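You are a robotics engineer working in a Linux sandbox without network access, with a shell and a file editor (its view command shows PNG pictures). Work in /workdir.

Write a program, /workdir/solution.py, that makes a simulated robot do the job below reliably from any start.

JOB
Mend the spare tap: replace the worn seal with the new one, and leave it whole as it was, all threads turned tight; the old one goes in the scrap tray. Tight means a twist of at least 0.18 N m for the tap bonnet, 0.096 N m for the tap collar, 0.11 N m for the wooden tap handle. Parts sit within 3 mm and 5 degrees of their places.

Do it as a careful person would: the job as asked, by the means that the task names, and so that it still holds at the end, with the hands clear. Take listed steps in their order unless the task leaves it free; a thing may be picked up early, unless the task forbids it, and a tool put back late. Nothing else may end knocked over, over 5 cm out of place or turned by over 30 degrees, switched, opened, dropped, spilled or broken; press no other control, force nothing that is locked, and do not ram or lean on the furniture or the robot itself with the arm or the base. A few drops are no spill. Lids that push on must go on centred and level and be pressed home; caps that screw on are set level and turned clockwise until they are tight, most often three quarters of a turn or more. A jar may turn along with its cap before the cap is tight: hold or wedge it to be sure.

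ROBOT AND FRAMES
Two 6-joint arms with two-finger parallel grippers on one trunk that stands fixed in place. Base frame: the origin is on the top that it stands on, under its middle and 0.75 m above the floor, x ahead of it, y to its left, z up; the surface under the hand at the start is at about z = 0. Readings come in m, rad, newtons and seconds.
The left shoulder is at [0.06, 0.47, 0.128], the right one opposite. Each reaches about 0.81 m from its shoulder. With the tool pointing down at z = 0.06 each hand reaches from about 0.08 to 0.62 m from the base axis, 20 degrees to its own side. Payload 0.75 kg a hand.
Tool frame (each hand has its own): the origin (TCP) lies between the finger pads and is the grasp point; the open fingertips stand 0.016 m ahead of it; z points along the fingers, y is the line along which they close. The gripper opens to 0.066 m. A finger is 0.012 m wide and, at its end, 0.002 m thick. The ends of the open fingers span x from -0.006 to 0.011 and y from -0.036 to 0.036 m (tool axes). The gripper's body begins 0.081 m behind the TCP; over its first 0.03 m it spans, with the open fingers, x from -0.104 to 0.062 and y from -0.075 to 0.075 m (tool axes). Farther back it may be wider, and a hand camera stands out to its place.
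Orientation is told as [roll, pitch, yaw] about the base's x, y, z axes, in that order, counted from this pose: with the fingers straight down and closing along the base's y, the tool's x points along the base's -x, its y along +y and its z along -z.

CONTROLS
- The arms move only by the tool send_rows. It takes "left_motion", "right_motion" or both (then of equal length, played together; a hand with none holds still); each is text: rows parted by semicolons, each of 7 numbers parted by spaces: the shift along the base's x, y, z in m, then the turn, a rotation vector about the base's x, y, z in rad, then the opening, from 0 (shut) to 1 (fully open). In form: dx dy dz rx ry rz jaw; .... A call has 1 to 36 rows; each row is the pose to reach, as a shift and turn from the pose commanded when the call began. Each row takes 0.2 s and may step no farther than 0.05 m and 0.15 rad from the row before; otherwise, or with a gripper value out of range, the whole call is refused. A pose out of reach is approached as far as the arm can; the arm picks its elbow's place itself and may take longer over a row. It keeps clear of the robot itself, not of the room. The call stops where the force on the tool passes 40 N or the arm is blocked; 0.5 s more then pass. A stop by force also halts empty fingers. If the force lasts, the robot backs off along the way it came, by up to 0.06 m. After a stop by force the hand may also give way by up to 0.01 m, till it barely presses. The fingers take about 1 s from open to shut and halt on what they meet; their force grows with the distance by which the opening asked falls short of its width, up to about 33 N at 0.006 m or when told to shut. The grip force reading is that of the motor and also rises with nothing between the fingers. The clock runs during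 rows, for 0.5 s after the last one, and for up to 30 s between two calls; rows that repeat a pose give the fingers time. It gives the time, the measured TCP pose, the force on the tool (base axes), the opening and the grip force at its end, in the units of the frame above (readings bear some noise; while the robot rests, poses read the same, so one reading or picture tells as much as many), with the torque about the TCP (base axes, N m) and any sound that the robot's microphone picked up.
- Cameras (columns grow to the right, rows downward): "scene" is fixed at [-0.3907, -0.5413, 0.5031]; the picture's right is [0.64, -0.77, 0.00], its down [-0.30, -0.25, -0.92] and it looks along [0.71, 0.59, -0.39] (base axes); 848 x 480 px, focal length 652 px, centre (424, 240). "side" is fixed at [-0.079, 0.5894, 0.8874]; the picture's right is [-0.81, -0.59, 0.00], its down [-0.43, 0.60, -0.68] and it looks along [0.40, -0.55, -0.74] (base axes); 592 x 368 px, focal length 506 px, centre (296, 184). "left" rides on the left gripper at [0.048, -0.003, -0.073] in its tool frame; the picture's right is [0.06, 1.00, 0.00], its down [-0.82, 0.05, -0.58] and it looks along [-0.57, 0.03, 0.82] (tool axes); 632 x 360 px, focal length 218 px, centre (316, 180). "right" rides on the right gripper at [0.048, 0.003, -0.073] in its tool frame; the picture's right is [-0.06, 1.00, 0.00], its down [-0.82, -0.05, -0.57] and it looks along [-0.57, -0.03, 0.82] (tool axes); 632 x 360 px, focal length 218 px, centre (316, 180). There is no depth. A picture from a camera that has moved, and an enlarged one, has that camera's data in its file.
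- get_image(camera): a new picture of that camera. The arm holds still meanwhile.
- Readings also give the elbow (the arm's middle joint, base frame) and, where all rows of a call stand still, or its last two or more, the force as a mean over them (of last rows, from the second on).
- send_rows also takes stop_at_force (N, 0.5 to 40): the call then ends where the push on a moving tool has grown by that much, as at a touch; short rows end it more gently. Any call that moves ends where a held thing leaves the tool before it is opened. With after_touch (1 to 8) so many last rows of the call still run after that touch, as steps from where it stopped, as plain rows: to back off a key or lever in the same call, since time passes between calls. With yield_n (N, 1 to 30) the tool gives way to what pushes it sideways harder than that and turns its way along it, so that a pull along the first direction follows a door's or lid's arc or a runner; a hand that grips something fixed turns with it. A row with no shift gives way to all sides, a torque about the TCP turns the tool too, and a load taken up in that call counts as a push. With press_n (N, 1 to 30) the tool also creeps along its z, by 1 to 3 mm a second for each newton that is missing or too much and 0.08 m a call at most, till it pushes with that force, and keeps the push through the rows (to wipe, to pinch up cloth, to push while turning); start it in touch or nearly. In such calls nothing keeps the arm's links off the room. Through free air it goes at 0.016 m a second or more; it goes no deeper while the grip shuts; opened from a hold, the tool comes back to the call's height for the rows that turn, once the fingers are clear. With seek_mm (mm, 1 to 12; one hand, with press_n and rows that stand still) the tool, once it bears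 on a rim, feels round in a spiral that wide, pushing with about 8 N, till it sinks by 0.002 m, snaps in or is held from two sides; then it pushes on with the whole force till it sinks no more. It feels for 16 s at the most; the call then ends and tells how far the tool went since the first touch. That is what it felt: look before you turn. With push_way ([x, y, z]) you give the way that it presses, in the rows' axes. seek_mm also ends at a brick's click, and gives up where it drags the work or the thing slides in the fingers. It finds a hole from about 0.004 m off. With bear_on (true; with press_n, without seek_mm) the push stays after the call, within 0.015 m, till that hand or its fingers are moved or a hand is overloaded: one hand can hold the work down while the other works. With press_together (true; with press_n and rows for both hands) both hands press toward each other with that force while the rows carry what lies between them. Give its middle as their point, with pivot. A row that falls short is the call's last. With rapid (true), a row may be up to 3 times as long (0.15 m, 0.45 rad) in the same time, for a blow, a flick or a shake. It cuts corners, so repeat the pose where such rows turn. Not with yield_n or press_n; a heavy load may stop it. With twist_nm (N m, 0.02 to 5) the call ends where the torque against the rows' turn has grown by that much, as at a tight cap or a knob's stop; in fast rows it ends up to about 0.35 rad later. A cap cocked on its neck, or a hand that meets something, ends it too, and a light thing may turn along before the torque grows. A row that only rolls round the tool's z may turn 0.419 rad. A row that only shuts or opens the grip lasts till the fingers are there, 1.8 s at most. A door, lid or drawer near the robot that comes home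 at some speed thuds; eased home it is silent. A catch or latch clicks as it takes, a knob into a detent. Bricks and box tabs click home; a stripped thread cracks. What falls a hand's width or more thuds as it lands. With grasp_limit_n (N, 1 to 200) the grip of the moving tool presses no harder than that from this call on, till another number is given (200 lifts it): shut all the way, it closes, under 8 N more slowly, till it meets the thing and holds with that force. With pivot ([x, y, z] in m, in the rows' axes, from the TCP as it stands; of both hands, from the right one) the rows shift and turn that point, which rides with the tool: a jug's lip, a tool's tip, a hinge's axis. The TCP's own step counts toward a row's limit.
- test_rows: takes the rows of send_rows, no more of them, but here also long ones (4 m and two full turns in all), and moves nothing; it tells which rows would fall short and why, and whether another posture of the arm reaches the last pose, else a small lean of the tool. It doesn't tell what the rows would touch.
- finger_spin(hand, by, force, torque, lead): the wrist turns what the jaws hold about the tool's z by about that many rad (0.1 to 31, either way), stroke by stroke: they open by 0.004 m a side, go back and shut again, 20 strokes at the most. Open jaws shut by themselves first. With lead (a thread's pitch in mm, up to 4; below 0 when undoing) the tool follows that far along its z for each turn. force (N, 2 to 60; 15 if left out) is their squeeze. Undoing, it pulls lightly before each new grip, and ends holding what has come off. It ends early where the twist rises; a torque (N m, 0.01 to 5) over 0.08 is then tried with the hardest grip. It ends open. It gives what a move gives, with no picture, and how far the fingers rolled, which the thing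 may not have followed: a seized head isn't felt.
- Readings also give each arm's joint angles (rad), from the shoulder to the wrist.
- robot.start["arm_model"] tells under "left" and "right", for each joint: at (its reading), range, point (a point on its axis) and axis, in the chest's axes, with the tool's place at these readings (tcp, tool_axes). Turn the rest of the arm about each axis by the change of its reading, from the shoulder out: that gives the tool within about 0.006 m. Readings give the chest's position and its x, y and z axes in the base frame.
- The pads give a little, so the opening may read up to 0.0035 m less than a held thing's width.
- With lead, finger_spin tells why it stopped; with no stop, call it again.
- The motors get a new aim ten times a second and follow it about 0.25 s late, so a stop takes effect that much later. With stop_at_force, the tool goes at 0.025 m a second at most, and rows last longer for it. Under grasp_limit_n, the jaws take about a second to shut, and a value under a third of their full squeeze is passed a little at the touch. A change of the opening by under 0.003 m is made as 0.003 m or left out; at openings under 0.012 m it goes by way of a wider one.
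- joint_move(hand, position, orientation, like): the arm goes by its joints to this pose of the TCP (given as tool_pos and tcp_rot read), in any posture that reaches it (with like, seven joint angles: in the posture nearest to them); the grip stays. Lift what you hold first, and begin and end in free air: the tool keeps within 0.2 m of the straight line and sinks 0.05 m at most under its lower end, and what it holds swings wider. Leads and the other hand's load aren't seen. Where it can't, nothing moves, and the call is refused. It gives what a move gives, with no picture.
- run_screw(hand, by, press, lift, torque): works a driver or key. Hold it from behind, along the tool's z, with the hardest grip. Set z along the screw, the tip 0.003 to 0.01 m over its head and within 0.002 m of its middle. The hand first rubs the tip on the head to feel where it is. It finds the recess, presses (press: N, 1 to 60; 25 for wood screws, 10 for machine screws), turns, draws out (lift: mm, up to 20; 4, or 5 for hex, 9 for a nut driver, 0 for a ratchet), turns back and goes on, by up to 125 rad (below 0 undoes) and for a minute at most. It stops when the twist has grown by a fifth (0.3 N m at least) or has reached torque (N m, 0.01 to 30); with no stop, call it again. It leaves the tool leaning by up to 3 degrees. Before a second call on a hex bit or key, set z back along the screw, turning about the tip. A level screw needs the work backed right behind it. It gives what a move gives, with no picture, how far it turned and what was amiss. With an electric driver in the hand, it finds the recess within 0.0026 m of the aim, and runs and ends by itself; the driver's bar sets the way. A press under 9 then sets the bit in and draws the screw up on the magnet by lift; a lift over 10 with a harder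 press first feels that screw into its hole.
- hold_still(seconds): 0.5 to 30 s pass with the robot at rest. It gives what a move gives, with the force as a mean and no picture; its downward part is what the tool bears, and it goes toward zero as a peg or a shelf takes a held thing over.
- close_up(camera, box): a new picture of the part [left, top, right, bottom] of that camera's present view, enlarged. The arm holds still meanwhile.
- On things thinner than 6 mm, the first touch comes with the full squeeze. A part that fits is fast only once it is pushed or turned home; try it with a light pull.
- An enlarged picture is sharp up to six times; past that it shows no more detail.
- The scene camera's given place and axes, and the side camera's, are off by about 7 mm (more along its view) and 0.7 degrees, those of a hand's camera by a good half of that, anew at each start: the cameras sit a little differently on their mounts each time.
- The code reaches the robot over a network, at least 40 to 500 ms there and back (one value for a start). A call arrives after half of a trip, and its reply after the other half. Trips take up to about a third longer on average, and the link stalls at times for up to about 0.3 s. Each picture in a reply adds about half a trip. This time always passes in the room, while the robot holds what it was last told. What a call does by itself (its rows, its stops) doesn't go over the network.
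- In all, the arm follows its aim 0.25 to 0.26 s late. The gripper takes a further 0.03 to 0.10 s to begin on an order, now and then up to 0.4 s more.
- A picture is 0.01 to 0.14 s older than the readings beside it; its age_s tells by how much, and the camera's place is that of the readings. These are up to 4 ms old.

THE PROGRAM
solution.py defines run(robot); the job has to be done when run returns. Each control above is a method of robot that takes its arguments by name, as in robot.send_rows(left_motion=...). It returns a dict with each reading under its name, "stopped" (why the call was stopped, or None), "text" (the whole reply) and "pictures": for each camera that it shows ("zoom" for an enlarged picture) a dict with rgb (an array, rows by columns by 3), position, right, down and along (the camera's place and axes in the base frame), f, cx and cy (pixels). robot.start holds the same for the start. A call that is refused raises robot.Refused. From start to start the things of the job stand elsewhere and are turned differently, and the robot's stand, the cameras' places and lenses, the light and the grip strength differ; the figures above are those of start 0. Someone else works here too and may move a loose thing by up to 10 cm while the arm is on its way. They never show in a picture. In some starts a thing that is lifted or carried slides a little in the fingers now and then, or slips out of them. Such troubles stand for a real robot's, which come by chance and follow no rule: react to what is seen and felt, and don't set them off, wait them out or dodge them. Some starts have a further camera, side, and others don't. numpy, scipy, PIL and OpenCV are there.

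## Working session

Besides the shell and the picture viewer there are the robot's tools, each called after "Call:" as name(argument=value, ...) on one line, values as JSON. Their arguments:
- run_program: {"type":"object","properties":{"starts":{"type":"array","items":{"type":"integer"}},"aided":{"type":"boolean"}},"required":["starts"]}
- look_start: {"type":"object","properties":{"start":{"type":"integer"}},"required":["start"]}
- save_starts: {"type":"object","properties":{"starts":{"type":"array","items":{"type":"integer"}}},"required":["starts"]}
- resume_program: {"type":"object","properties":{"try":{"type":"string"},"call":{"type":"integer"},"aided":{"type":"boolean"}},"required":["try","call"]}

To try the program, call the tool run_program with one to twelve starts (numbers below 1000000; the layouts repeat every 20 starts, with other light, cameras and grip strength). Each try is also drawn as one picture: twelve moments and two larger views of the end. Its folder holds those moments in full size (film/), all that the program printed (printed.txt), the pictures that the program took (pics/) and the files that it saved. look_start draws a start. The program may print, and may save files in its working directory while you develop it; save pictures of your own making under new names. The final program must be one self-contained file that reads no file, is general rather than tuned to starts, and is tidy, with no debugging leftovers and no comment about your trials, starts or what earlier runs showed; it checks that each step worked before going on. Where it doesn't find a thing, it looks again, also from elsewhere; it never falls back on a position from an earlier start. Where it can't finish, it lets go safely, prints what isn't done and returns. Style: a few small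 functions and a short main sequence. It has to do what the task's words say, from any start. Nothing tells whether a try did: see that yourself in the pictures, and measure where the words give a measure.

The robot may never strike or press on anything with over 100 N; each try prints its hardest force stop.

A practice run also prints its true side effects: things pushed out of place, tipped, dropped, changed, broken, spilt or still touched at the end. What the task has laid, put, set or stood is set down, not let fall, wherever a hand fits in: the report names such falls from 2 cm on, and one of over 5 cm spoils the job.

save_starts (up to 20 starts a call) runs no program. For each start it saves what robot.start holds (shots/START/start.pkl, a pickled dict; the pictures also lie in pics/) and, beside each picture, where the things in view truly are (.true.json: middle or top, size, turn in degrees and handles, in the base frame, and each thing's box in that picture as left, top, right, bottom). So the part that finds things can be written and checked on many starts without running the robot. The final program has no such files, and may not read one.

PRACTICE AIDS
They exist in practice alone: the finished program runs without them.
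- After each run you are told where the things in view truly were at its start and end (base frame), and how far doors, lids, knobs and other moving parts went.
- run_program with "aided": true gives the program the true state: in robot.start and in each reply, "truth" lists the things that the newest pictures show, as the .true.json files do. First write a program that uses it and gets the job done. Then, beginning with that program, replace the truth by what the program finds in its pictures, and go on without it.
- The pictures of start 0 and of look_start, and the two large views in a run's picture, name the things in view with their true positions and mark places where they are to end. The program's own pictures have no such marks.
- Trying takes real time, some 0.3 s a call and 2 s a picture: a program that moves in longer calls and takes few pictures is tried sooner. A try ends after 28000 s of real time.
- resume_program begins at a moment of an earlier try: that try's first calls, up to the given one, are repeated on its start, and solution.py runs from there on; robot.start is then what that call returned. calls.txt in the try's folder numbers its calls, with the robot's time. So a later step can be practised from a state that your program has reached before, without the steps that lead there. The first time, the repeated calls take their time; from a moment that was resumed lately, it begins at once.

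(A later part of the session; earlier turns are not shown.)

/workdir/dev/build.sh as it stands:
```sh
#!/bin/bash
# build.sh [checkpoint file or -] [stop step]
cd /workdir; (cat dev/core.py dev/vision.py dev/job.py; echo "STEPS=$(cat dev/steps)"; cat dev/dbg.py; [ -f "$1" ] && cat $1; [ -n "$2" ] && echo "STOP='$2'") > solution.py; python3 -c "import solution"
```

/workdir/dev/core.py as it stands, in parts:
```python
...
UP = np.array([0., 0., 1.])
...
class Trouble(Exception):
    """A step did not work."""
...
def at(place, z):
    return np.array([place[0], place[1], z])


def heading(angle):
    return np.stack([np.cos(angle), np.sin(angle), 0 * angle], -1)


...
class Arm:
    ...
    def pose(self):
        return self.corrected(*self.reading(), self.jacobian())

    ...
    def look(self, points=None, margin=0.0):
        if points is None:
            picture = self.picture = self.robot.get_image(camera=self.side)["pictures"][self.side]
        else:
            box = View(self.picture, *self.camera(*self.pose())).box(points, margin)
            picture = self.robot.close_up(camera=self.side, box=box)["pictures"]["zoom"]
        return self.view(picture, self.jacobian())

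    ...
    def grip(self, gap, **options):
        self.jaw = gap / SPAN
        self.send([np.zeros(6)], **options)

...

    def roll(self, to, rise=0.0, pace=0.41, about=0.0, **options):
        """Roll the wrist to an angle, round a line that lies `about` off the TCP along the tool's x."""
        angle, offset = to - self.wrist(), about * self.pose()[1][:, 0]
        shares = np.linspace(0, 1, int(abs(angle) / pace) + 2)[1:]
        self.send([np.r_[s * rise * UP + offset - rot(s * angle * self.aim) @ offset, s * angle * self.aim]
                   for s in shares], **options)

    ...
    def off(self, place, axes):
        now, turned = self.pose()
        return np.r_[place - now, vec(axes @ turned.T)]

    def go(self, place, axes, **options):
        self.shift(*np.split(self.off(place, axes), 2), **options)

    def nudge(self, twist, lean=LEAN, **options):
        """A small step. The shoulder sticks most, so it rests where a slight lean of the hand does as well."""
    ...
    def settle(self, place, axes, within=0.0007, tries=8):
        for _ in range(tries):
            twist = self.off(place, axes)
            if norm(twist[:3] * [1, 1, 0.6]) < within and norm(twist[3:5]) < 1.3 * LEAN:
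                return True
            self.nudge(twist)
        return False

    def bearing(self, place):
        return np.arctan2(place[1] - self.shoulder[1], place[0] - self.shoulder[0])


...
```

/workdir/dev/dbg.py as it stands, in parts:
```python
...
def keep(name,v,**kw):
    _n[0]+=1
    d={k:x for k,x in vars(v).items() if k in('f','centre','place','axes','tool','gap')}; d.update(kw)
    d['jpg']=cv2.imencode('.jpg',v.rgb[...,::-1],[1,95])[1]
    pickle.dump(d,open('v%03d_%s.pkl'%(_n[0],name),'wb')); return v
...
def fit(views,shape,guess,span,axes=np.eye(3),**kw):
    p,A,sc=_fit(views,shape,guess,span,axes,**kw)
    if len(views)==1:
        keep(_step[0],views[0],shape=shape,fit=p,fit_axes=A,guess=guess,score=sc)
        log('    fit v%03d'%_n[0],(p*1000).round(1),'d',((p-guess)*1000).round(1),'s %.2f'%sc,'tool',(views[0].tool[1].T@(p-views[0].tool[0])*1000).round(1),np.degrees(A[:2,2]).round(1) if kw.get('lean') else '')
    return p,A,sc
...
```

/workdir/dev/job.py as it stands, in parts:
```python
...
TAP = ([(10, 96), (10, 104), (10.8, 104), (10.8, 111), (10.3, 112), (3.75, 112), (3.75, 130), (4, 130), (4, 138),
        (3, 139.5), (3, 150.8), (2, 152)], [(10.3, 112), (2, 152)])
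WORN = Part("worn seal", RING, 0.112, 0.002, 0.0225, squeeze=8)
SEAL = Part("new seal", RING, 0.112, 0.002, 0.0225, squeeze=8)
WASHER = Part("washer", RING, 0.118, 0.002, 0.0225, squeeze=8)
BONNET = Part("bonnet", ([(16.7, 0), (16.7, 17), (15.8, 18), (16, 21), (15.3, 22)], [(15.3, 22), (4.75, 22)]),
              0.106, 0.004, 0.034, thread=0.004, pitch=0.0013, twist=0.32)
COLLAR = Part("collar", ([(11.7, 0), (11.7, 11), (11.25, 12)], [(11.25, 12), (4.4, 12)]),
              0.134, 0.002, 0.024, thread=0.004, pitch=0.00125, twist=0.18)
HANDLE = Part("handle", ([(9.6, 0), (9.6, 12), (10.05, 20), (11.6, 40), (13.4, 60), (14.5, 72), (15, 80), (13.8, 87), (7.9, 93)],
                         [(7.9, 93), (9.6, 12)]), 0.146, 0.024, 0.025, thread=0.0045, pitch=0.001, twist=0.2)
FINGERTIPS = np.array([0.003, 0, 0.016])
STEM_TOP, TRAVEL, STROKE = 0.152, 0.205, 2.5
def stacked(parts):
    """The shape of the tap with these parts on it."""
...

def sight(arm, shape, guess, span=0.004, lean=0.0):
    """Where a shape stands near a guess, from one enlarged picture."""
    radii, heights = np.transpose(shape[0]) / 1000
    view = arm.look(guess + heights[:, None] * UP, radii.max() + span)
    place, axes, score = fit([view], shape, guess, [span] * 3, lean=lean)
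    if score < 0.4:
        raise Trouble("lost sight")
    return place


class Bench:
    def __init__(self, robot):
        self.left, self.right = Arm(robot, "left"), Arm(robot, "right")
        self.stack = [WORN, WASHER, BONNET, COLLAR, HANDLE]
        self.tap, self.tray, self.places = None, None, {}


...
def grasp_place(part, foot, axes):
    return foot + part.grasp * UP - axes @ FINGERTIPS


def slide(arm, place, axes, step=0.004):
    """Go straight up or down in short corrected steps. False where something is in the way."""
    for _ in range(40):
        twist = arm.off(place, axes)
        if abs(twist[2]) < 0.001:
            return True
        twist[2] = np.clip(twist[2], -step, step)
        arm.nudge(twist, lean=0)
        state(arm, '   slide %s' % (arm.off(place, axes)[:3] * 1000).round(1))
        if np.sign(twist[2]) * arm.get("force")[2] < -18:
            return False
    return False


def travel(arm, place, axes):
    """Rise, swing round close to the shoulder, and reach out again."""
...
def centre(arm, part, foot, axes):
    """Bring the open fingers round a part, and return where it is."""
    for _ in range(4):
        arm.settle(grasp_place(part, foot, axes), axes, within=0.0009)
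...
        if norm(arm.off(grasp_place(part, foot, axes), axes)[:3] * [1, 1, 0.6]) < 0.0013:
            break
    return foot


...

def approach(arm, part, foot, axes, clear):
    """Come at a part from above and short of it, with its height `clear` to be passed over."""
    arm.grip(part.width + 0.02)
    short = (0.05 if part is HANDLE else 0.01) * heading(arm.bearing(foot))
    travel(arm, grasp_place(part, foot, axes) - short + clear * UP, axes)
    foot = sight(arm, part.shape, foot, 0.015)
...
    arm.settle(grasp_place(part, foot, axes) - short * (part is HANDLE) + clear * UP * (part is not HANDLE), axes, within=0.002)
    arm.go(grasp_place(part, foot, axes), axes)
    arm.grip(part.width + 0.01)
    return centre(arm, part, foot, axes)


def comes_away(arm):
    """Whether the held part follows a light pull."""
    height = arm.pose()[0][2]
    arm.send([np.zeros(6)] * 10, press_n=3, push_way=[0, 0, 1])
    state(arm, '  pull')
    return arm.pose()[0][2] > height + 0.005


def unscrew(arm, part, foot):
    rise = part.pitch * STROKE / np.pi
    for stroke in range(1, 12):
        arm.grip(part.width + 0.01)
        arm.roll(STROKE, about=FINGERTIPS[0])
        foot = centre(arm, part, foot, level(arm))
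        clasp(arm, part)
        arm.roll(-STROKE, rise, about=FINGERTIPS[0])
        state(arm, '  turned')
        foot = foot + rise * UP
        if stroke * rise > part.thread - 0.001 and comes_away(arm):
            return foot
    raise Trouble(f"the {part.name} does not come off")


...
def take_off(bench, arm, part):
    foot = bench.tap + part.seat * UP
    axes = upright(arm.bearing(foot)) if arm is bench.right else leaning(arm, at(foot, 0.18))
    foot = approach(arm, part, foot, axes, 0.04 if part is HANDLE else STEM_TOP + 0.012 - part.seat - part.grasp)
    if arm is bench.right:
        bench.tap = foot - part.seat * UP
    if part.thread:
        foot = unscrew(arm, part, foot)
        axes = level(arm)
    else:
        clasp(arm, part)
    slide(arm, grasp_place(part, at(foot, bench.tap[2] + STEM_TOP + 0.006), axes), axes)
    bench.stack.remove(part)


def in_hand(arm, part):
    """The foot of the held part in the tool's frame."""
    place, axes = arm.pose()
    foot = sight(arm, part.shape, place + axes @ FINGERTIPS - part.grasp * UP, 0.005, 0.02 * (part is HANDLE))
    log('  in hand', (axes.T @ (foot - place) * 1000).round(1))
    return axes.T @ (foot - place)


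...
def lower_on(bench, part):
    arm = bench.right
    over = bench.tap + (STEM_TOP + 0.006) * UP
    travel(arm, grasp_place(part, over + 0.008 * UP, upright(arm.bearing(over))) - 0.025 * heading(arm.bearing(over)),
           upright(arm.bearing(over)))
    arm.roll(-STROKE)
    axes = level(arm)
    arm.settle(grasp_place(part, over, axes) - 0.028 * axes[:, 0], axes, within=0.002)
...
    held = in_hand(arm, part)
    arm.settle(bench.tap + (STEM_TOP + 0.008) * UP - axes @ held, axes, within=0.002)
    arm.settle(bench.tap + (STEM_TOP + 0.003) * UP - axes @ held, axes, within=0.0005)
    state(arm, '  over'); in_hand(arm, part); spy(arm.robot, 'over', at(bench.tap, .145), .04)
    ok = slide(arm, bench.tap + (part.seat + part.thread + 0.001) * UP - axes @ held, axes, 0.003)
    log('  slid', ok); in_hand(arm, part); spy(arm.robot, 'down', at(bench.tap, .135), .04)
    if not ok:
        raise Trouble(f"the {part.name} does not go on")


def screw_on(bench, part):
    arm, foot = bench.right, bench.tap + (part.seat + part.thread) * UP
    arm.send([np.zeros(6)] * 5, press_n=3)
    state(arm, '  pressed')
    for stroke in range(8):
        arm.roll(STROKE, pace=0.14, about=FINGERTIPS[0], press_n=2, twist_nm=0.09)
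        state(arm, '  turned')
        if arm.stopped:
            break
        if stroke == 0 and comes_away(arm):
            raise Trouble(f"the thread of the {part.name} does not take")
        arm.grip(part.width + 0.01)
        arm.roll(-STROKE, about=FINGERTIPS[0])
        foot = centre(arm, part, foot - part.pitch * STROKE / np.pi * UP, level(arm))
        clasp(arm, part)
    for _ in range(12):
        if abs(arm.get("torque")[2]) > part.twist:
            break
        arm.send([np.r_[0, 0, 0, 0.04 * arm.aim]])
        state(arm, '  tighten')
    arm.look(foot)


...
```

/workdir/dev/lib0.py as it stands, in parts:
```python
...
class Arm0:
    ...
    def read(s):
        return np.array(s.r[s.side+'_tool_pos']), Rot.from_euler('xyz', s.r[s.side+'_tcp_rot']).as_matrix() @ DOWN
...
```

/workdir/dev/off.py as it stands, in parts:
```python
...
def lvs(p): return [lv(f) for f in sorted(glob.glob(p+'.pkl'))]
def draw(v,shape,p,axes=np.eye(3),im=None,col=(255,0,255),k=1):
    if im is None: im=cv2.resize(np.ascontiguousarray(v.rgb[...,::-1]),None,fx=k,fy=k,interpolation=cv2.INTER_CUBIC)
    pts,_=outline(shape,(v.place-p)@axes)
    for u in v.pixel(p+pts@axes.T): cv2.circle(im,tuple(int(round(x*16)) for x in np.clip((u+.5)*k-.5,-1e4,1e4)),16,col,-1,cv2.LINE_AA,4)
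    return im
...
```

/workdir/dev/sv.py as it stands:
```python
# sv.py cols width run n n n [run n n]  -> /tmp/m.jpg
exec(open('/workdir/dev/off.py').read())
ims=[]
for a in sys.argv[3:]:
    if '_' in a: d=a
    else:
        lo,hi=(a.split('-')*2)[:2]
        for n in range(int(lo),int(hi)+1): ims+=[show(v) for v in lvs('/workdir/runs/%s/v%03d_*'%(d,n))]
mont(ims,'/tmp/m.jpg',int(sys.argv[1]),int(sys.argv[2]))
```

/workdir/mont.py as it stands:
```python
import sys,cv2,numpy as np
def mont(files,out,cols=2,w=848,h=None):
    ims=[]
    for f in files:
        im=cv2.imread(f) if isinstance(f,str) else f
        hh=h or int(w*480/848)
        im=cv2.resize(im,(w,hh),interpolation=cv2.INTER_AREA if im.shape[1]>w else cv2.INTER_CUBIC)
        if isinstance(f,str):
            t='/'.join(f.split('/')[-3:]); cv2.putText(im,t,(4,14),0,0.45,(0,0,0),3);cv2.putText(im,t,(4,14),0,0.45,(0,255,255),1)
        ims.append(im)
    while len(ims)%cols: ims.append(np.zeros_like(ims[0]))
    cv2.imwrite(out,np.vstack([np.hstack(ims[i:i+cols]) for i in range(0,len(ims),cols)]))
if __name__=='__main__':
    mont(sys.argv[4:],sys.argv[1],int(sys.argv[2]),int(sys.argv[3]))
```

```bash
cd /workdir; cat > dev/lg.sh <<'E'
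#!/bin/bash
cat "$@" | sed -E "s/np.float64//g; s/array//g; s/stopped in row ([0-9]*) \((right|left) hand\): /STOP\1 /; s/['()]//g; s/, /,/g; s/\[ +/[/g; s/ +\]/]/g; s/\. / /g; s/\.\]/]/g" | tr -s ' ' | cut -c1-${W:-200}
E
for s in 0 14; do grep -E '^==|truth|pull|in hand|set down' runs/017_start$s/log.txt | dev/lg.sh | cut -c1-130;  sed -n '/take_off_washer/,$p' runs/017_start$s/log.txt | dev/lg.sh; done
```

```text
== survey call 0 t 0.0
 truth stand [217,-89,76] -87.0/0
== take_off_handle call 62 t 69.2
 pull #126 p [213.3 -87.9 189.8] tilt [-0.1 -0.5] gap 0.0209 F [0.8 1.5 -6.3] T -0.01 q6 -2.491 lead [0 0 0] 
 pull #136 p [212.5 -88.7 198.2] tilt [-0.6 -1] gap 0.0205 F [-0.1 -0.7 -2.8] T -0.01 q6 -2.489 lead [0 -1 -6] 
 truth stand [217,-89,76] -87.0/0 handle [216,-89,207] 179.0/0
== park_handle call 136 t 158.7
 in hand [3.1 0 38.4]
 set down #145 p [520.9 -520.4 36.7] tilt [-0.1 0.3] gap 0.0205 F [-0.6 0 -1.1] T 0.0 q6 0.054 lead [0 0 0] STOP11 the force on th
 truth stand [217,-89,76] -87.0/0 handle [518,-523,47] -41.0/0
== take_off_collar call 151 t 180.5
 pull #203 p [212.7 -88.3 163.5] tilt [-0.5 -1.2] gap 0.022 F [0.2 1.6 -2.5] T 0.03 q6 -2.489 lead [0 -2 -6] 
 truth stand [217,-89,76] -87.0/0 collar [215,-88,165] -39.0/1
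== park_collar call 206 t 242.9
 in hand [2.2 0.5 18.1]
 set down #215 p [382.7 -500.7 17] tilt [0.1 -0.4] gap 0.022 F [-0.3 1.5 3.5] T 0.01 q6 0.058 lead [0 0 0] STOP11 the force on the
 truth stand [217,-89,76] -87.0/0 collar [381,-503,6] 102.0/0
== take_off_bonnet call 221 t 262.8
 pull #266 p [211.9 -88.5 128] tilt [-0.4 -1.1] gap 0.0331 F [2.1 3.1 -0.9] T -0.03 q6 -2.485 lead [0 0 1] 
 pull #277 p [211.3 -89.4 136.1] tilt [-0.3 -0.9] gap 0.0315 F [0.1 0 -2.8] T -0.02 q6 -2.487 lead [0 -2 -6] 
 truth stand [216,-89,76] -86.0/0 bonnet [217,-88,168] -38.0/0
== park_bonnet call 289 t 336.9
 in hand [3.9 0.4 20.3]
 set down #299 p [323.5 -502.1 19.3] tilt [-0.1 0.1] gap 0.0315 F [2.6 0.4 3.6] T -0.01 q6 0.044 lead [0 0 0] STOP9 the force on t
 truth stand [216,-89,76] -86.0/0 bonnet [321,-503,11] 101.0/0
== take_off_washer call 305 t 357.4
 truth stand [216,-89,76] -86.0/0 washer [217,-88,121] -77.0/0
== park_washer call 336 t 384.3
 in hand [4.4 -1.2 55.5]
 set down #344 p [265.3 -500.7 47.7] tilt [-0.1 -0.1] gap 0.0 F [0.1 0 2.1] T 0.0 q6 0.052 lead [6 12 6] 
 truth stand [216,-89,76] -86.0/0 washer [217,-88,121] -77.0/0
== take_off_washer call 305 t 357.4
 fit v032 [213.9 -87 120] d [-1 0.2 3.3] s 0.56 tool [-4.2 1 64.3] 
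 fit v033 [214.1 -86.8 119.5] d [0.2 0.3 -0.5] s 0.58 tool [-4.5 0.9 64.6] 
 fit v034 [214.1 -86.8 118.6] d [0 -0 -0.8] s 0.59 tool [2.9 0 19.9] 
 clasp #321 p [214.6 -84 137.4] tilt [0 -0.1] gap 0.0217 F [0.2 -1.5 -1.5] T -0.01 q6 0.058 lead [0 0 0] 
 slide [0.2 -0 37.5] #322 p [215.1 -84 139.1] tilt [0.1 -0] gap 0.0217 F [-0.1 0.1 -2.2] T 0.01 q6 0.049 lead [-1 -12 -6] 
 slide [-0.2 -0.4 34.4] #323 p [215.5 -83.6 142.2] tilt [0 -0.1] gap 0.0217 F [-0.9 -2.2 -2.2] T 0.0 q6 0.049 lead [-1 -13 -5] 
 slide [-0.5 -0.3 32.8] #324 p [215.8 -83.7 143.8] tilt [-0.1 -0.1] gap 0.0217 F [-0.5 -2.5 -2] T 0.01 q6 0.051 lead [0 -18 -5] 
 slide [-0.4 -0.7 30] #325 p [215.7 -83.3 146.6] tilt [-0.2 -0.1] gap 0.0217 F [0.3 -0.7 -3.3] T 0.05 q6 0.051 lead [1 -19 -4] 
 slide [-0.8 -1.4 26.8] #326 p [216.1 -82.6 149.8] tilt [0.1 -0] gap 0.0205 F [0.8 0.6 -2.3] T 0.05 q6 0.056 lead [2 -22 -2] 
 slide [-0.5 -0.7 20.9] #327 p [215.7 -83.2 155.7] tilt [0.3 0.5] gap 0.0072 F [1.2 2.3 -1.5] T 0.02 q6 0.056 lead [0 0 0] STOP1 the held thing left the tool; the commanded pose is now the
 slide [-0.6 -0.2 20.5] #328 p [215.9 -83.8 156.2] tilt [0 -0.1] gap 0.0053 F [-0.8 -1.9 -4.4] T 0.04 q6 0.056 lead [1 1 -6] 
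 slide [-0.5 0.4 19.1] #329 p [215.7 -84.4 157.6] tilt [-0 -0.3] gap 0.0057 F [0 -0.7 -2.7] T 0.01 q6 0.056 lead [2 -12 -7] 
 slide [-0.3 0.4 17.9] #330 p [215.6 -84.4 158.7] tilt [-0.1 -0.4] gap 0.0053 F [-1 -1.4 -6.8] T 0.03 q6 0.047 lead [3 -16 -8] 
 slide [-0.7 0.4 17] #331 p [215.9 -84.4 159.7] tilt [-0.2 -0.3] gap 0.0053 F [-0.1 -1.4 -6.4] T 0.0 q6 0.047 lead [4 -21 -8] 
 slide [-0.6 0.2 14.9] #332 p [215.8 -84.2 161.8] tilt [-0.1 -0.4] gap 0.0057 F [1.3 -0.4 -5.2] T 0.0 q6 0.058 lead [6 -22 -7] 
 slide [-0.7 -0.1 12.6] #333 p [215.9 -83.9 164.1] tilt [-0 -0.2] gap 0.0057 F [0.2 -0.2 -7.2] T 0.0 q6 0.058 lead [7 -22 -6] 
 slide [0.4 -1.4 3] #334 p [214.8 -82.6 173.6] tilt [0.3 0.9] gap 0.0 F [0.5 1.5 -0.7] T 0.02 q6 0.049 lead [0 0 0] STOP1 the held thing left the tool; the commanded pose is now the
 slide [0.5 0.6 2.8] #335 p [214.7 -84.6 173.9] tilt [-0.1 -0.1] gap 0.0 F [-1.8 -4.2 -2.1] T 0.04 q6 0.049 lead [-1 9 -7] 
 slide [0 -0.5 0.1] #336 p [215.2 -83.5 176.6] tilt [-0.1 -0.1] gap 0.0 F [-1.3 -3.6 -1.8] T 0.01 q6 0.051 lead [-1 9 -6] 
 truth stand [216,-89,76] -86.0/0 washer [217,-88,121] -77.0/0
== park_washer call 336 t 384.3
 fit v035 [214.6 -88.1 121.1] d [0.5 -1.8 -37.5] s 0.58 tool [4.4 -0.7 55.7] 
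 in hand [4.4 -1.2 55.5]
 set down #344 p [265.3 -500.7 47.7] tilt [-0.1 -0.1] gap 0.0 F [0.1 0 2.1] T 0.0 q6 0.052 lead [6 12 6] 
 fit v036 [261.4 -501.4 -2.2] d [0.8 -0.2 5.9] s 0.03 tool [3.3 -1.1 50.2] 
 truth stand [216,-89,76] -86.0/0 washer [217,-88,121] -77.0/0
== survey call 0 t 0.0
 truth stand [325,-18,76] -145.0/0
== take_off_handle call 62 t 74.8
 pull #131 p [324.4 -19.1 190.9] tilt [-0.8 -0.8] gap 0.0208 F [-2.6 -3.8 -16.4] T -0.01 q6 -2.491 lead [0 10 -6] 
 pull #150 p [324.5 -20.5 221.6] tilt [0.6 0.7] gap 0.0206 F [-5.4 -6.7 -3.2] T -0.03 q6 -2.492 lead [0 12 -6] 
 truth stand [319,-17,76] -142.0/0 handle [318,-18,205] 100.0/0
== park_handle call 161 t 188.3
 in hand [1.9 -0.2 39.4]
 set down #171 p [521.9 -519.6 41.4] tilt [0.6 -0.1] gap 0.0206 F [-1.8 -0.5 -0.1] T 0.02 q6 -0.033 lead [0 0 0] STOP11 the force 
 truth stand [319,-17,76] -142.0/0 handle [511,-518,47] -106.0/0
== take_off_collar call 177 t 211.3
 pull #225 p [322.4 -19.9 183.2] tilt [0 0.4] gap 0.022 F [-2.5 -6.2 -3.5] T -0.01 q6 -2.492 lead [0 5 -6] 
 truth stand [316,-17,76] -140.0/0 collar [317,-18,164] -90.0/0
== park_collar call 227 t 272.8
 in hand [2.6 -0.4 19.2]
 set down #238 p [383.1 -501.4 20.6] tilt [0.6 -0.2] gap 0.022 F [0.8 0.1 2.7] T -0.03 q6 -0.035 lead [0 0 0] STOP8 the force on t
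 truth stand [316,-17,76] -140.0/0 collar [372,-500,6] 65.0/0
== take_off_bonnet call 244 t 294.8
 pull #294 p [315.4 -19 131.6] tilt [-0.6 -0.3] gap 0.0316 F [-0.2 -1.2 -4.8] T -0.03 q6 -2.484 lead [0 0 0] 
 pull #302 p [310.3 -19 138.2] tilt [-1.1 -1.4] gap 0.0316 F [-4.1 -4 -4.2] T -0.02 q6 -2.491 lead [0 0 -6] 
 truth stand [304,-14,76] -134.0/0 bonnet [314,-19,170] -123.0/1
== park_bonnet call 313 t 375.7
 in hand [3.7 -0.3 19.7]
 set down #323 p [324 -499.2 20.7] tilt [1.1 0] gap 0.0316 F [0.2 -0.1 2.1] T 0.03 q6 -0.037 lead [0 0 0] STOP9 the force on the t
 truth stand [304,-14,76] -134.0/0 bonnet [312,-498,11] 30.0/0
== take_off_washer call 329 t 396.4
 truth stand [304,-14,76] -134.0/0 washer [304,-15,121] -121.0/0
== take_off_washer call 329 t 396.4
 fit v034 [312.8 -15.3 120.8] d [-12.5 2 1.1] s 0.57 tool [-1 13 51.3] 
 fit v035 [312.3 -17 124.2] d [-0.5 -1.6 3.4] s 0.50 tool [0.6 12.5 48] 
 fit v036 [312.1 -16.8 122.7] d [-0.2 0.2 -1.4] s 0.46 tool [2.7 -0.5 19.5] 
 clasp #350 p [313.7 -14.8 142] tilt [-0.4 -0.4] gap 0.0073 F [-2.7 -2.2 -7.5] T 0.01 q6 -0.007 lead [0 0 0] 
 truth stand [304,-14,76] -134.0/0 washer [304,-15,121] -121.0/0
```

```bash
cd /workdir; sed -n '/take_off_bonnet/,/park_bonnet/p' runs/017_start14/log.txt | dev/lg.sh | cut -c1-150; python3 dev/sv.py 3 632 017_start0 32-35 017_start14 34 36
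```

```text
== take_off_bonnet call 244 t 294.8
 fit v024 [325.5 -17.4 107.9] d [-2.3 0.5 0.1] s 0.69 tool [-3.3 2.5 63.6] 
 fit v025 [325.5 -17.6 108.2] d [-0 -0.1 0.2] s 0.67 tool [-3.2 2.4 63.6] 
 fit v026 [325.3 -17.4 107.7] d [-0.2 0.2 -0.5] s 0.62 tool [3.4 -0.8 20.7] 
 fit v027 [325.1 -18.4 106.9] d [-0.2 -1.1 -0.8] s 0.59 tool [2 -0.4 19.7] 
 clasp #268 p [325.5 -20.2 126.5] tilt [-0.2 0] gap 0.033 F [-0.9 -1.7 -1.9] T 0.01 q6 2.494 lead [0 0 1] 
 turned #269 p [323.6 -18.7 128.2] tilt [-0.8 -0.6] gap 0.0329 F [0.7 1.8 1.9] T -0.02 q6 -2.485 lead [2 11 -6] 
 fit v028 [325.1 -18.4 108.4] d [-0.1 -0 0.5] s 0.62 tool [3.6 0.2 20] 
 clasp #276 p [325.7 -22.3 128.1] tilt [0.2 0.2] gap 0.0328 F [3.9 5.1 3] T 0.02 q6 2.487 lead [0 -1 0] 
 turned #277 p [314.9 -19.4 129.6] tilt [-0.7 -0.8] gap 0.0316 F [-4.3 -4.1 2.8] T -0.08 q6 -2.477 lead [-8 9 -6] 
 fit v029 [319.5 -18 109.4] d [-5.6 0.4 -0] s 0.62 tool [3.8 -5.1 20.4] 
 fit v030 [319.2 -18.1 109.2] d [-0.3 -0.1 -0.2] s 0.61 tool [2.9 -0.1 20.9] 
 clasp #292 p [319.8 -20.4 130.1] tilt [0 -0.1] gap 0.0325 F [-1.1 -1.1 -0.4] T 0.04 q6 2.489 lead [0 0 0] 
 turned #293 p [315.4 -19 131.6] tilt [-0.6 -0.4] gap 0.0317 F [0.9 3.5 3.9] T -0.02 q6 -2.48 lead [-1 4 -6] 
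 pull #294 p [315.4 -19 131.6] tilt [-0.6 -0.3] gap 0.0316 F [-0.2 -1.2 -4.8] T -0.03 q6 -2.484 lead [0 0 0] 
 fit v031 [318.6 -18.1 110.4] d [-0.6 0 0.1] s 0.61 tool [3.8 0.5 19.4] 
 clasp #300 p [319.6 -21.9 129.9] tilt [-0.4 -0.7] gap 0.0317 F [-1.4 0.2 -5.1] T -0.03 q6 2.492 lead [0 0 0] 
 turned #301 p [309.6 -19.1 131.4] tilt [-1.2 -1.5] gap 0.0316 F [-2.4 -0.8 0.1] T -0.03 q6 -2.487 lead [-7 10 -6] 
 pull #302 p [310.3 -19 138.2] tilt [-1.1 -1.4] gap 0.0316 F [-4.1 -4 -4.2] T -0.02 q6 -2.491 lead [0 0 -6] 
 slide [5.6 -0.3 41.2] #303 p [310.2 -18.9 138.4] tilt [-1 -1.3] gap 0.0316 F [-2.9 -0.2 -3.3] T -0.01 q6 -2.496 lead [-9 -10 -6] 
 slide [5.5 -0.4 40.8] #304 p [310.3 -18.8 138.9] tilt [-0.6 -0.5] gap 0.0316 F [-2.1 2.2 -3] T 0.01 q6 -2.501 lead [-12 -12 6] 
 slide [4.7 -1.8 36.5] #305 p [311.1 -17.4 143.1] tilt [-0.4 -0.2] gap 0.0316 F [-5.7 -3.2 -4.2] T -0.01 q6 -2.501 lead [-12 -9 -6] 
 slide [4.8 -2.9 33] #306 p [311 -16.3 146.6] tilt [-0 0.4] gap 0.0316 F [-7.1 -1 -4.8] T 0.0 q6 -2.499 lead [-12 -11 -4] 
 slide [4.1 -3.4 28.3] #307 p [311.7 -15.8 151.4] tilt [0.2 0.6] gap 0.0316 F [-8.7 -5.3 -2.6] T 0.01 q6 -2.499 lead [-12 7 -5] 
 slide [-1.7 -2 22.5] #308 p [317.5 -17.2 157.2] tilt [0.6 1] gap 0.0316 F [-8.2 -3.2 -4.2] T 0.04 q6 -2.499 lead [-6 9 0] 
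 slide [-2.9 -0.3 14] #309 p [318.7 -18.9 165.7] tilt [0.6 0.5] gap 0.0316 F [-9 -4.6 -3.4] T 0.02 q6 -2.499 lead [-1 15 -6] 
 slide [-2.9 -0 10.8] #310 p [318.7 -19.2 168.9] tilt [0.3 0.2] gap 0.0316 F [-7.9 -4.7 -4.2] T 0.02 q6 -2.499 lead [5 12 -6] 
 slide [-2.7 0.3 10.3] #311 p [318.5 -19.5 169.3] tilt [0.1 0.1] gap 0.0316 F [-6.7 -2 -5.1] T 0.03 q6 -2.494 lead [9 5 -3] 
 slide [-15.5 9.4 4.6] #312 p [331.4 -28.6 175.1] tilt [0.4 -0.3] gap 0.0316 F [-1.6 -4 -2.8] T 0.0 q6 -2.496 lead [12 7 -6] 
 slide [-3 2.2 -0] #313 p [318.8 -21.4 179.7] tilt [0.4 -0.1] gap 0.0316 F [-2.5 -4.7 -2.8] T -0.02 q6 -2.496 lead [1 12 -6] 
 truth stand [304,-14,76] -134.0/0 bonnet [314,-19,170] -123.0/1
== park_bonnet call 313 t 375.7
```

View /tmp/m.jpg

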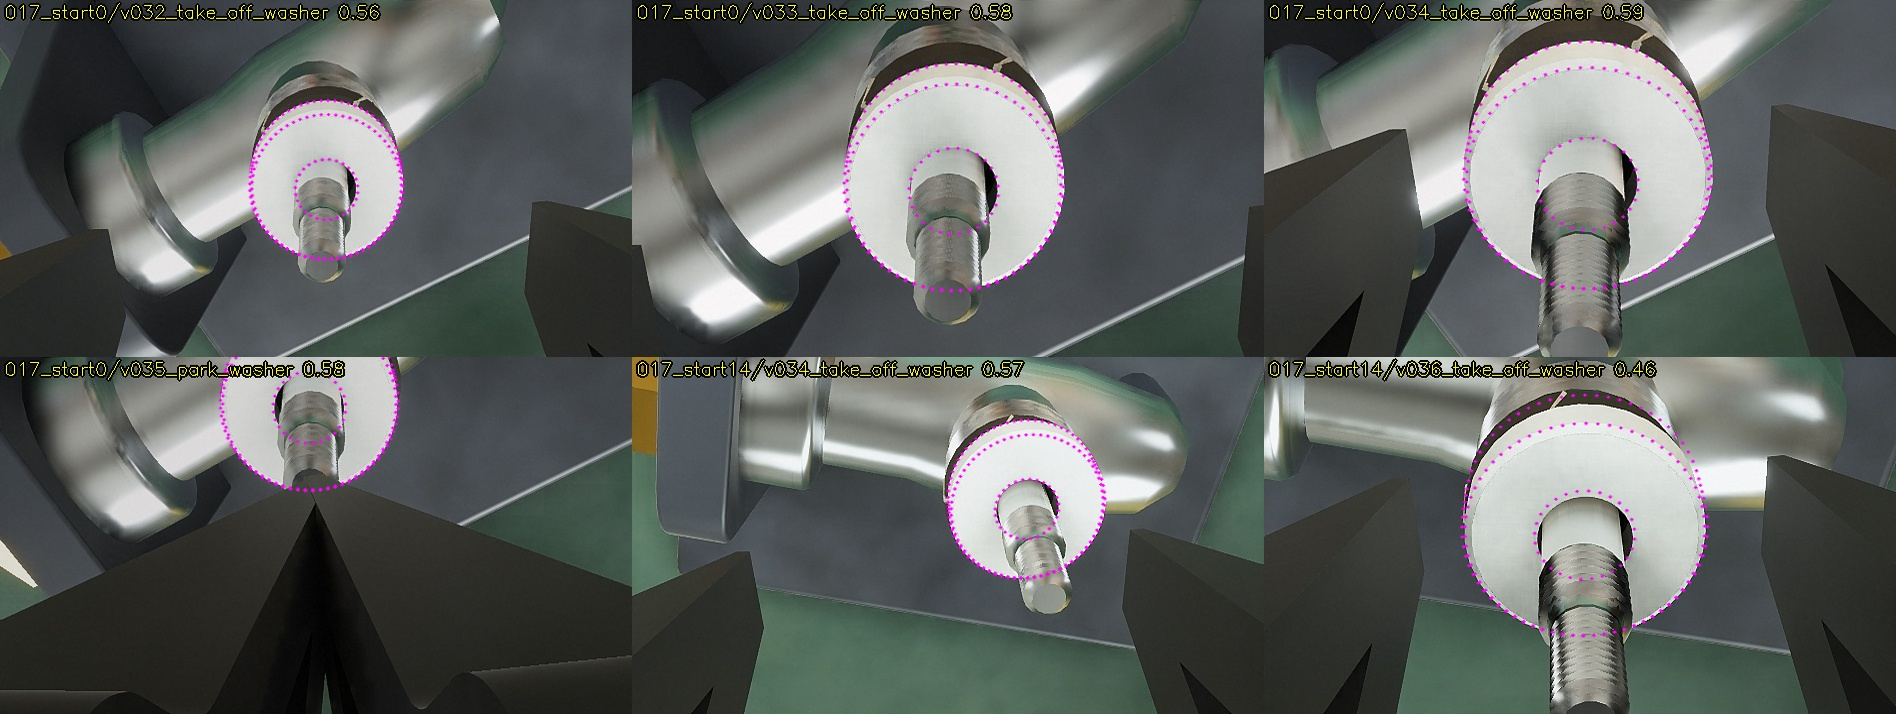

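```bash
cd /workdir; cat > /tmp/a.py <<'E'
exec(open('/workdir/dev/off.py').read())
ims=[]
for d,ns in(('017_start0',(32,33,34)),('017_start14',(34,35,36))):
    print([ (v.fit*1000).round(1).tolist() for v in lvs('/workdir/runs/%s/v*take_off_bonnet'%d)[:4]])
    for n in ns:
        v=lvs('/workdir/runs/%s/v%03d*'%(d,n))[0];sh=stacked([WORN,WASHER])
        q,A,s=fit([v],sh,at(v.fit,0),[.005]*3);print(d,n,(q*1000).round(1),round(s,2))
        q2,A,s=fit([v],TAP,at(v.fit,0),[.005]*3);print('     bare',(q2*1000).round(1),round(s,2))
        ims.append(draw(v,sh,q))
mont(ims,'/tmp/m.jpg',3,632)
E
python3 /tmp/a.py
```

```text
[[214.8, -87.1, 105.3], [214.7, -86.9, 105.0], [214.8, -87.2, 104.7], [215.2, -86.3, 105.4]]
017_start0 32 [213.6 -87.9   3.3] 0.5
     bare [215.6 -85.2  -5. ] 0.37
017_start0 33 [213.9 -87.3   2.7] 0.45
     bare [214.8 -86.6  -1.2] 0.38
017_start0 34 [214.  -87.1   1.1] 0.44
     bare [215.  -86.5  -1.8] 0.32
[[325.5, -17.4, 107.9], [325.5, -17.6, 108.2], [325.3, -17.4, 107.7], [325.1, -18.4, 106.9]]
017_start14 34 [312.8 -15.6   3.3] 0.54
     bare [312.9 -15.8   3.9] 0.39
017_start14 35 [312.9 -15.4   3.2] 0.49
     bare [313.  -15.4   3.1] 0.36
017_start14 36 [313.1 -15.5   2.3] 0.51
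     bare [314.5 -13.5  -4.9] 0.34
```

View /tmp/m.jpg

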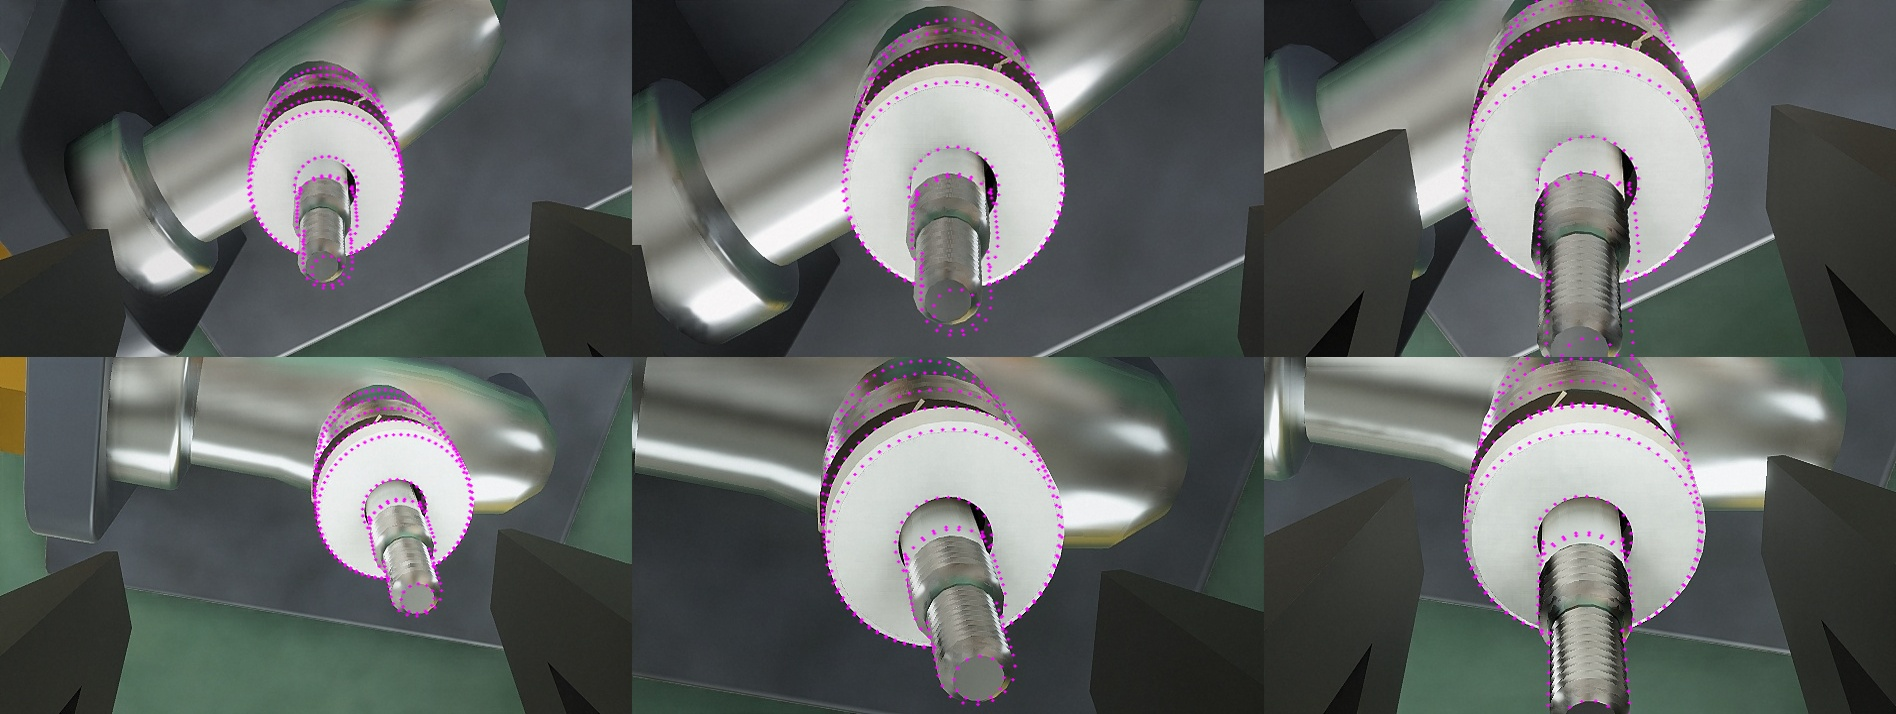

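```bash
cd /workdir
python3 - <<'E'
import re
s=open('dev/core.py').read()
s=s.replace("""        shares = np.linspace(0, 1, int(abs(angle) / pace) + 2)[1:]
""","""        shares = np.r_[[0] * wait, np.linspace(0, 1, int(abs(angle) / pace) + 2)[1:]]
""").replace("pace=0.41, about=0.0, **options","pace=0.41, about=0.0, wait=0, **options")
open('dev/core.py','w').write(s)
s=open('dev/job.py').read()
s=s.replace(", squeeze=8)",")")
s=s.replace("thread=0.004, pitch=0.0013","thread=0.0042, pitch=0.0015").replace("thread=0.004, pitch=0.00125","thread=0.00375, pitch=0.00125")
a=s.index("def sight(");b=s.index("class Bench:")
s=s[:a]+'''def enlarged(arm, shape, guess, span):
    radii, heights = np.transpose(shape[0]) / 1000
    return arm.look(guess + heights[:, None] * UP, radii.max() + span)


def sight(arm, shape, guess, span=0.004, depth=None, lean=0.0, earlier=()):
    """Where a shape stands near a guess, from an enlarged picture."""
    views = [enlarged(arm, shape, guess, span), *earlier]
    place, axes, score = fit(views, shape, guess, [span, span, span if depth is None else depth], lean=lean)
    if score < 0.3:
        raise Trouble("lost sight")
    return place


'''+s[b:]
s=s.replace("0.005, 0.02 * (part is HANDLE))","0.005, lean=0.02 * (part is HANDLE))")
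s=s.replace("        foot = sight(arm, part.shape, foot)\n        if norm","        foot = sight(arm, part.shape, foot, depth=0.002 if part.thread else 0)\n        if norm")
a=s.index("def approach(");b=s.index("def comes_away")
s=s[:a]+'''def approach(arm, part, foot, axes, clear):
    """Look at a part from two sides, `clear` above the height for gripping it, and go down to it."""
    arm.grip(part.width + 0.02)
    short = 0.05 * heading(arm.bearing(foot)) * (part is HANDLE)
    travel(arm, grasp_place(part, foot, axes) - short + clear * UP + 0.045 * axes[:, 1], axes)
    foot = sight(arm, part.shape, foot, 0.016, 0.008)
    aside = enlarged(arm, part.shape, foot, 0.004)
    arm.go(grasp_place(part, foot, axes) - short + clear * UP, axes)
    foot = sight(arm, part.shape, foot, 0.005, earlier=[aside])
    arm.settle(grasp_place(part, foot, axes) - short + clear * UP * (part is not HANDLE), axes, within=0.002)
    arm.go(grasp_place(part, foot, axes), axes)
    arm.grip(part.width + 0.01)
    return centre(arm, part, foot, axes)


'''+s[b:]
s=s.replace("press_n=3, push_way","press_n=2, push_way")
s=s.replace("arm.roll(-STROKE, rise, about=FINGERTIPS[0])","arm.roll(-STROKE, about=FINGERTIPS[0], wait=3, press_n=6)")
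s=s.replace("if stroke * rise > part.thread - 0.001 and","if stroke * rise > part.thread and")
s=s.replace("""    slide(arm, grasp_place(part, at(foot, bench.tap[2] + STEM_TOP + 0.006), axes), axes)
""","""    rise = STEM_TOP + 0.006 - part.seat - (arm.pose()[0] - grasp_place(part, foot, axes))[2]
    slide(arm, arm.pose()[0] + max(rise, 0) * UP, axes)
""")
s=s.replace("""        arm.nudge(twist, lean=0)
""","""        arm.nudge(twist, lean=0)
        if "left the tool" in arm.stopped:
            raise Trouble("slipped")
""")
s=s.replace("""    tap = sight(arm, stacked(bench.stack), bench.tap, 0.01)
    bench.tap = sight(arm, stacked(bench.stack), tap)
""","""    tap = sight(arm, stacked(bench.stack), bench.tap, 0.012, 0)
    bench.tap = sight(arm, stacked(bench.stack), tap, 0.002, 0)
""")
s=s.replace("""        bench.tap = foot - part.seat * UP
""","""        bench.tap = foot - part.seat * UP if part.thread else at(foot, bench.tap[2])
""")
s=s.replace("pace=0.14, about=FINGERTIPS[0], press_n=2, twist_nm=0.09","pace=0.15, about=FINGERTIPS[0], wait=2, press_n=5, twist_nm=0.09")
open('dev/job.py','w').write(s)
s=open('dev/dbg.py').read()
s=s.replace("    if len(views)==1:\n","    if len(views)<3:\n        if len(views)>1: keep(_step[0],views[1],shape=shape,fit=p,fit_axes=A,guess=guess,score=sc)\n")
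open('dev/dbg.py','w').write(s)
E
ls runs/017_start*/cp_*bonnet*; dev/build.sh runs/017_start0/cp_06_take_off_bonnet_call221.txt
```

```text
runs/017_start0/cp_06_take_off_bonnet_call221.txt
runs/017_start0/cp_07_park_bonnet_call289.txt
runs/017_start14/cp_06_take_off_bonnet_call244.txt
runs/017_start14/cp_07_park_bonnet_call313.txt
```

Call:
resume_program(try="017_start0", call=221, aided=true)

```text
start 0: the program ran to its end; ended at 575 s after 326 calls; force stops 0; side effects: none; picture: runs/018_start0/film.png
truly, at the start (base frame, m): spare tap stand middle [0.217, -0.089, 0.076], turned -87.0 degrees; new seal middle [0.195, -0.315, 0.027], turned -108.0 degrees; tap bonnet middle [0.217, -0.089, 0.117], turned -87.0 degrees; tap collar middle [0.217, -0.089, 0.14], turned -87.0 degrees; wooden tap handle middle [0.217, -0.089, 0.193], turned -87.0 degrees; tap scrap top [0.232, 0.118, 0.004], turned -73.0 degrees; spare tap leaflet middle [0.49, -0.146, 0.133], turned -100.0 degrees; seal board middle [0.195, -0.315, 0.017], turned -108.0 degrees
truly, at the end (base frame, m): spare tap stand middle [0.217, -0.089, 0.076], turned -87.0 degrees; new seal middle [0.217, -0.089, 0.115], turned 58.0 degrees; friction washer middle [0.216, -0.089, 0.121], turned 67.0 degrees; tap bonnet middle [0.321, -0.503, 0.011], turned 30.0 degrees; tap collar middle [0.381, -0.503, 0.006], turned 102.0 degrees; wooden tap handle middle [0.518, -0.523, 0.047], turned -41.0 degrees; worn seal middle [0.229, 0.119, 0.007], turned -73.0 degrees; tap scrap top [0.233, 0.118, 0.004], turned -73.0 degrees; scrap tray middle [0.233, 0.118, 0.013], turned -73.0 degrees; seal board middle [0.196, -0.314, 0.017], turned -108.0 degrees; spare tap leaflet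 middle [0.49, -0.146, 0.133], turned -100.0 degrees
Not done: lost sight
```

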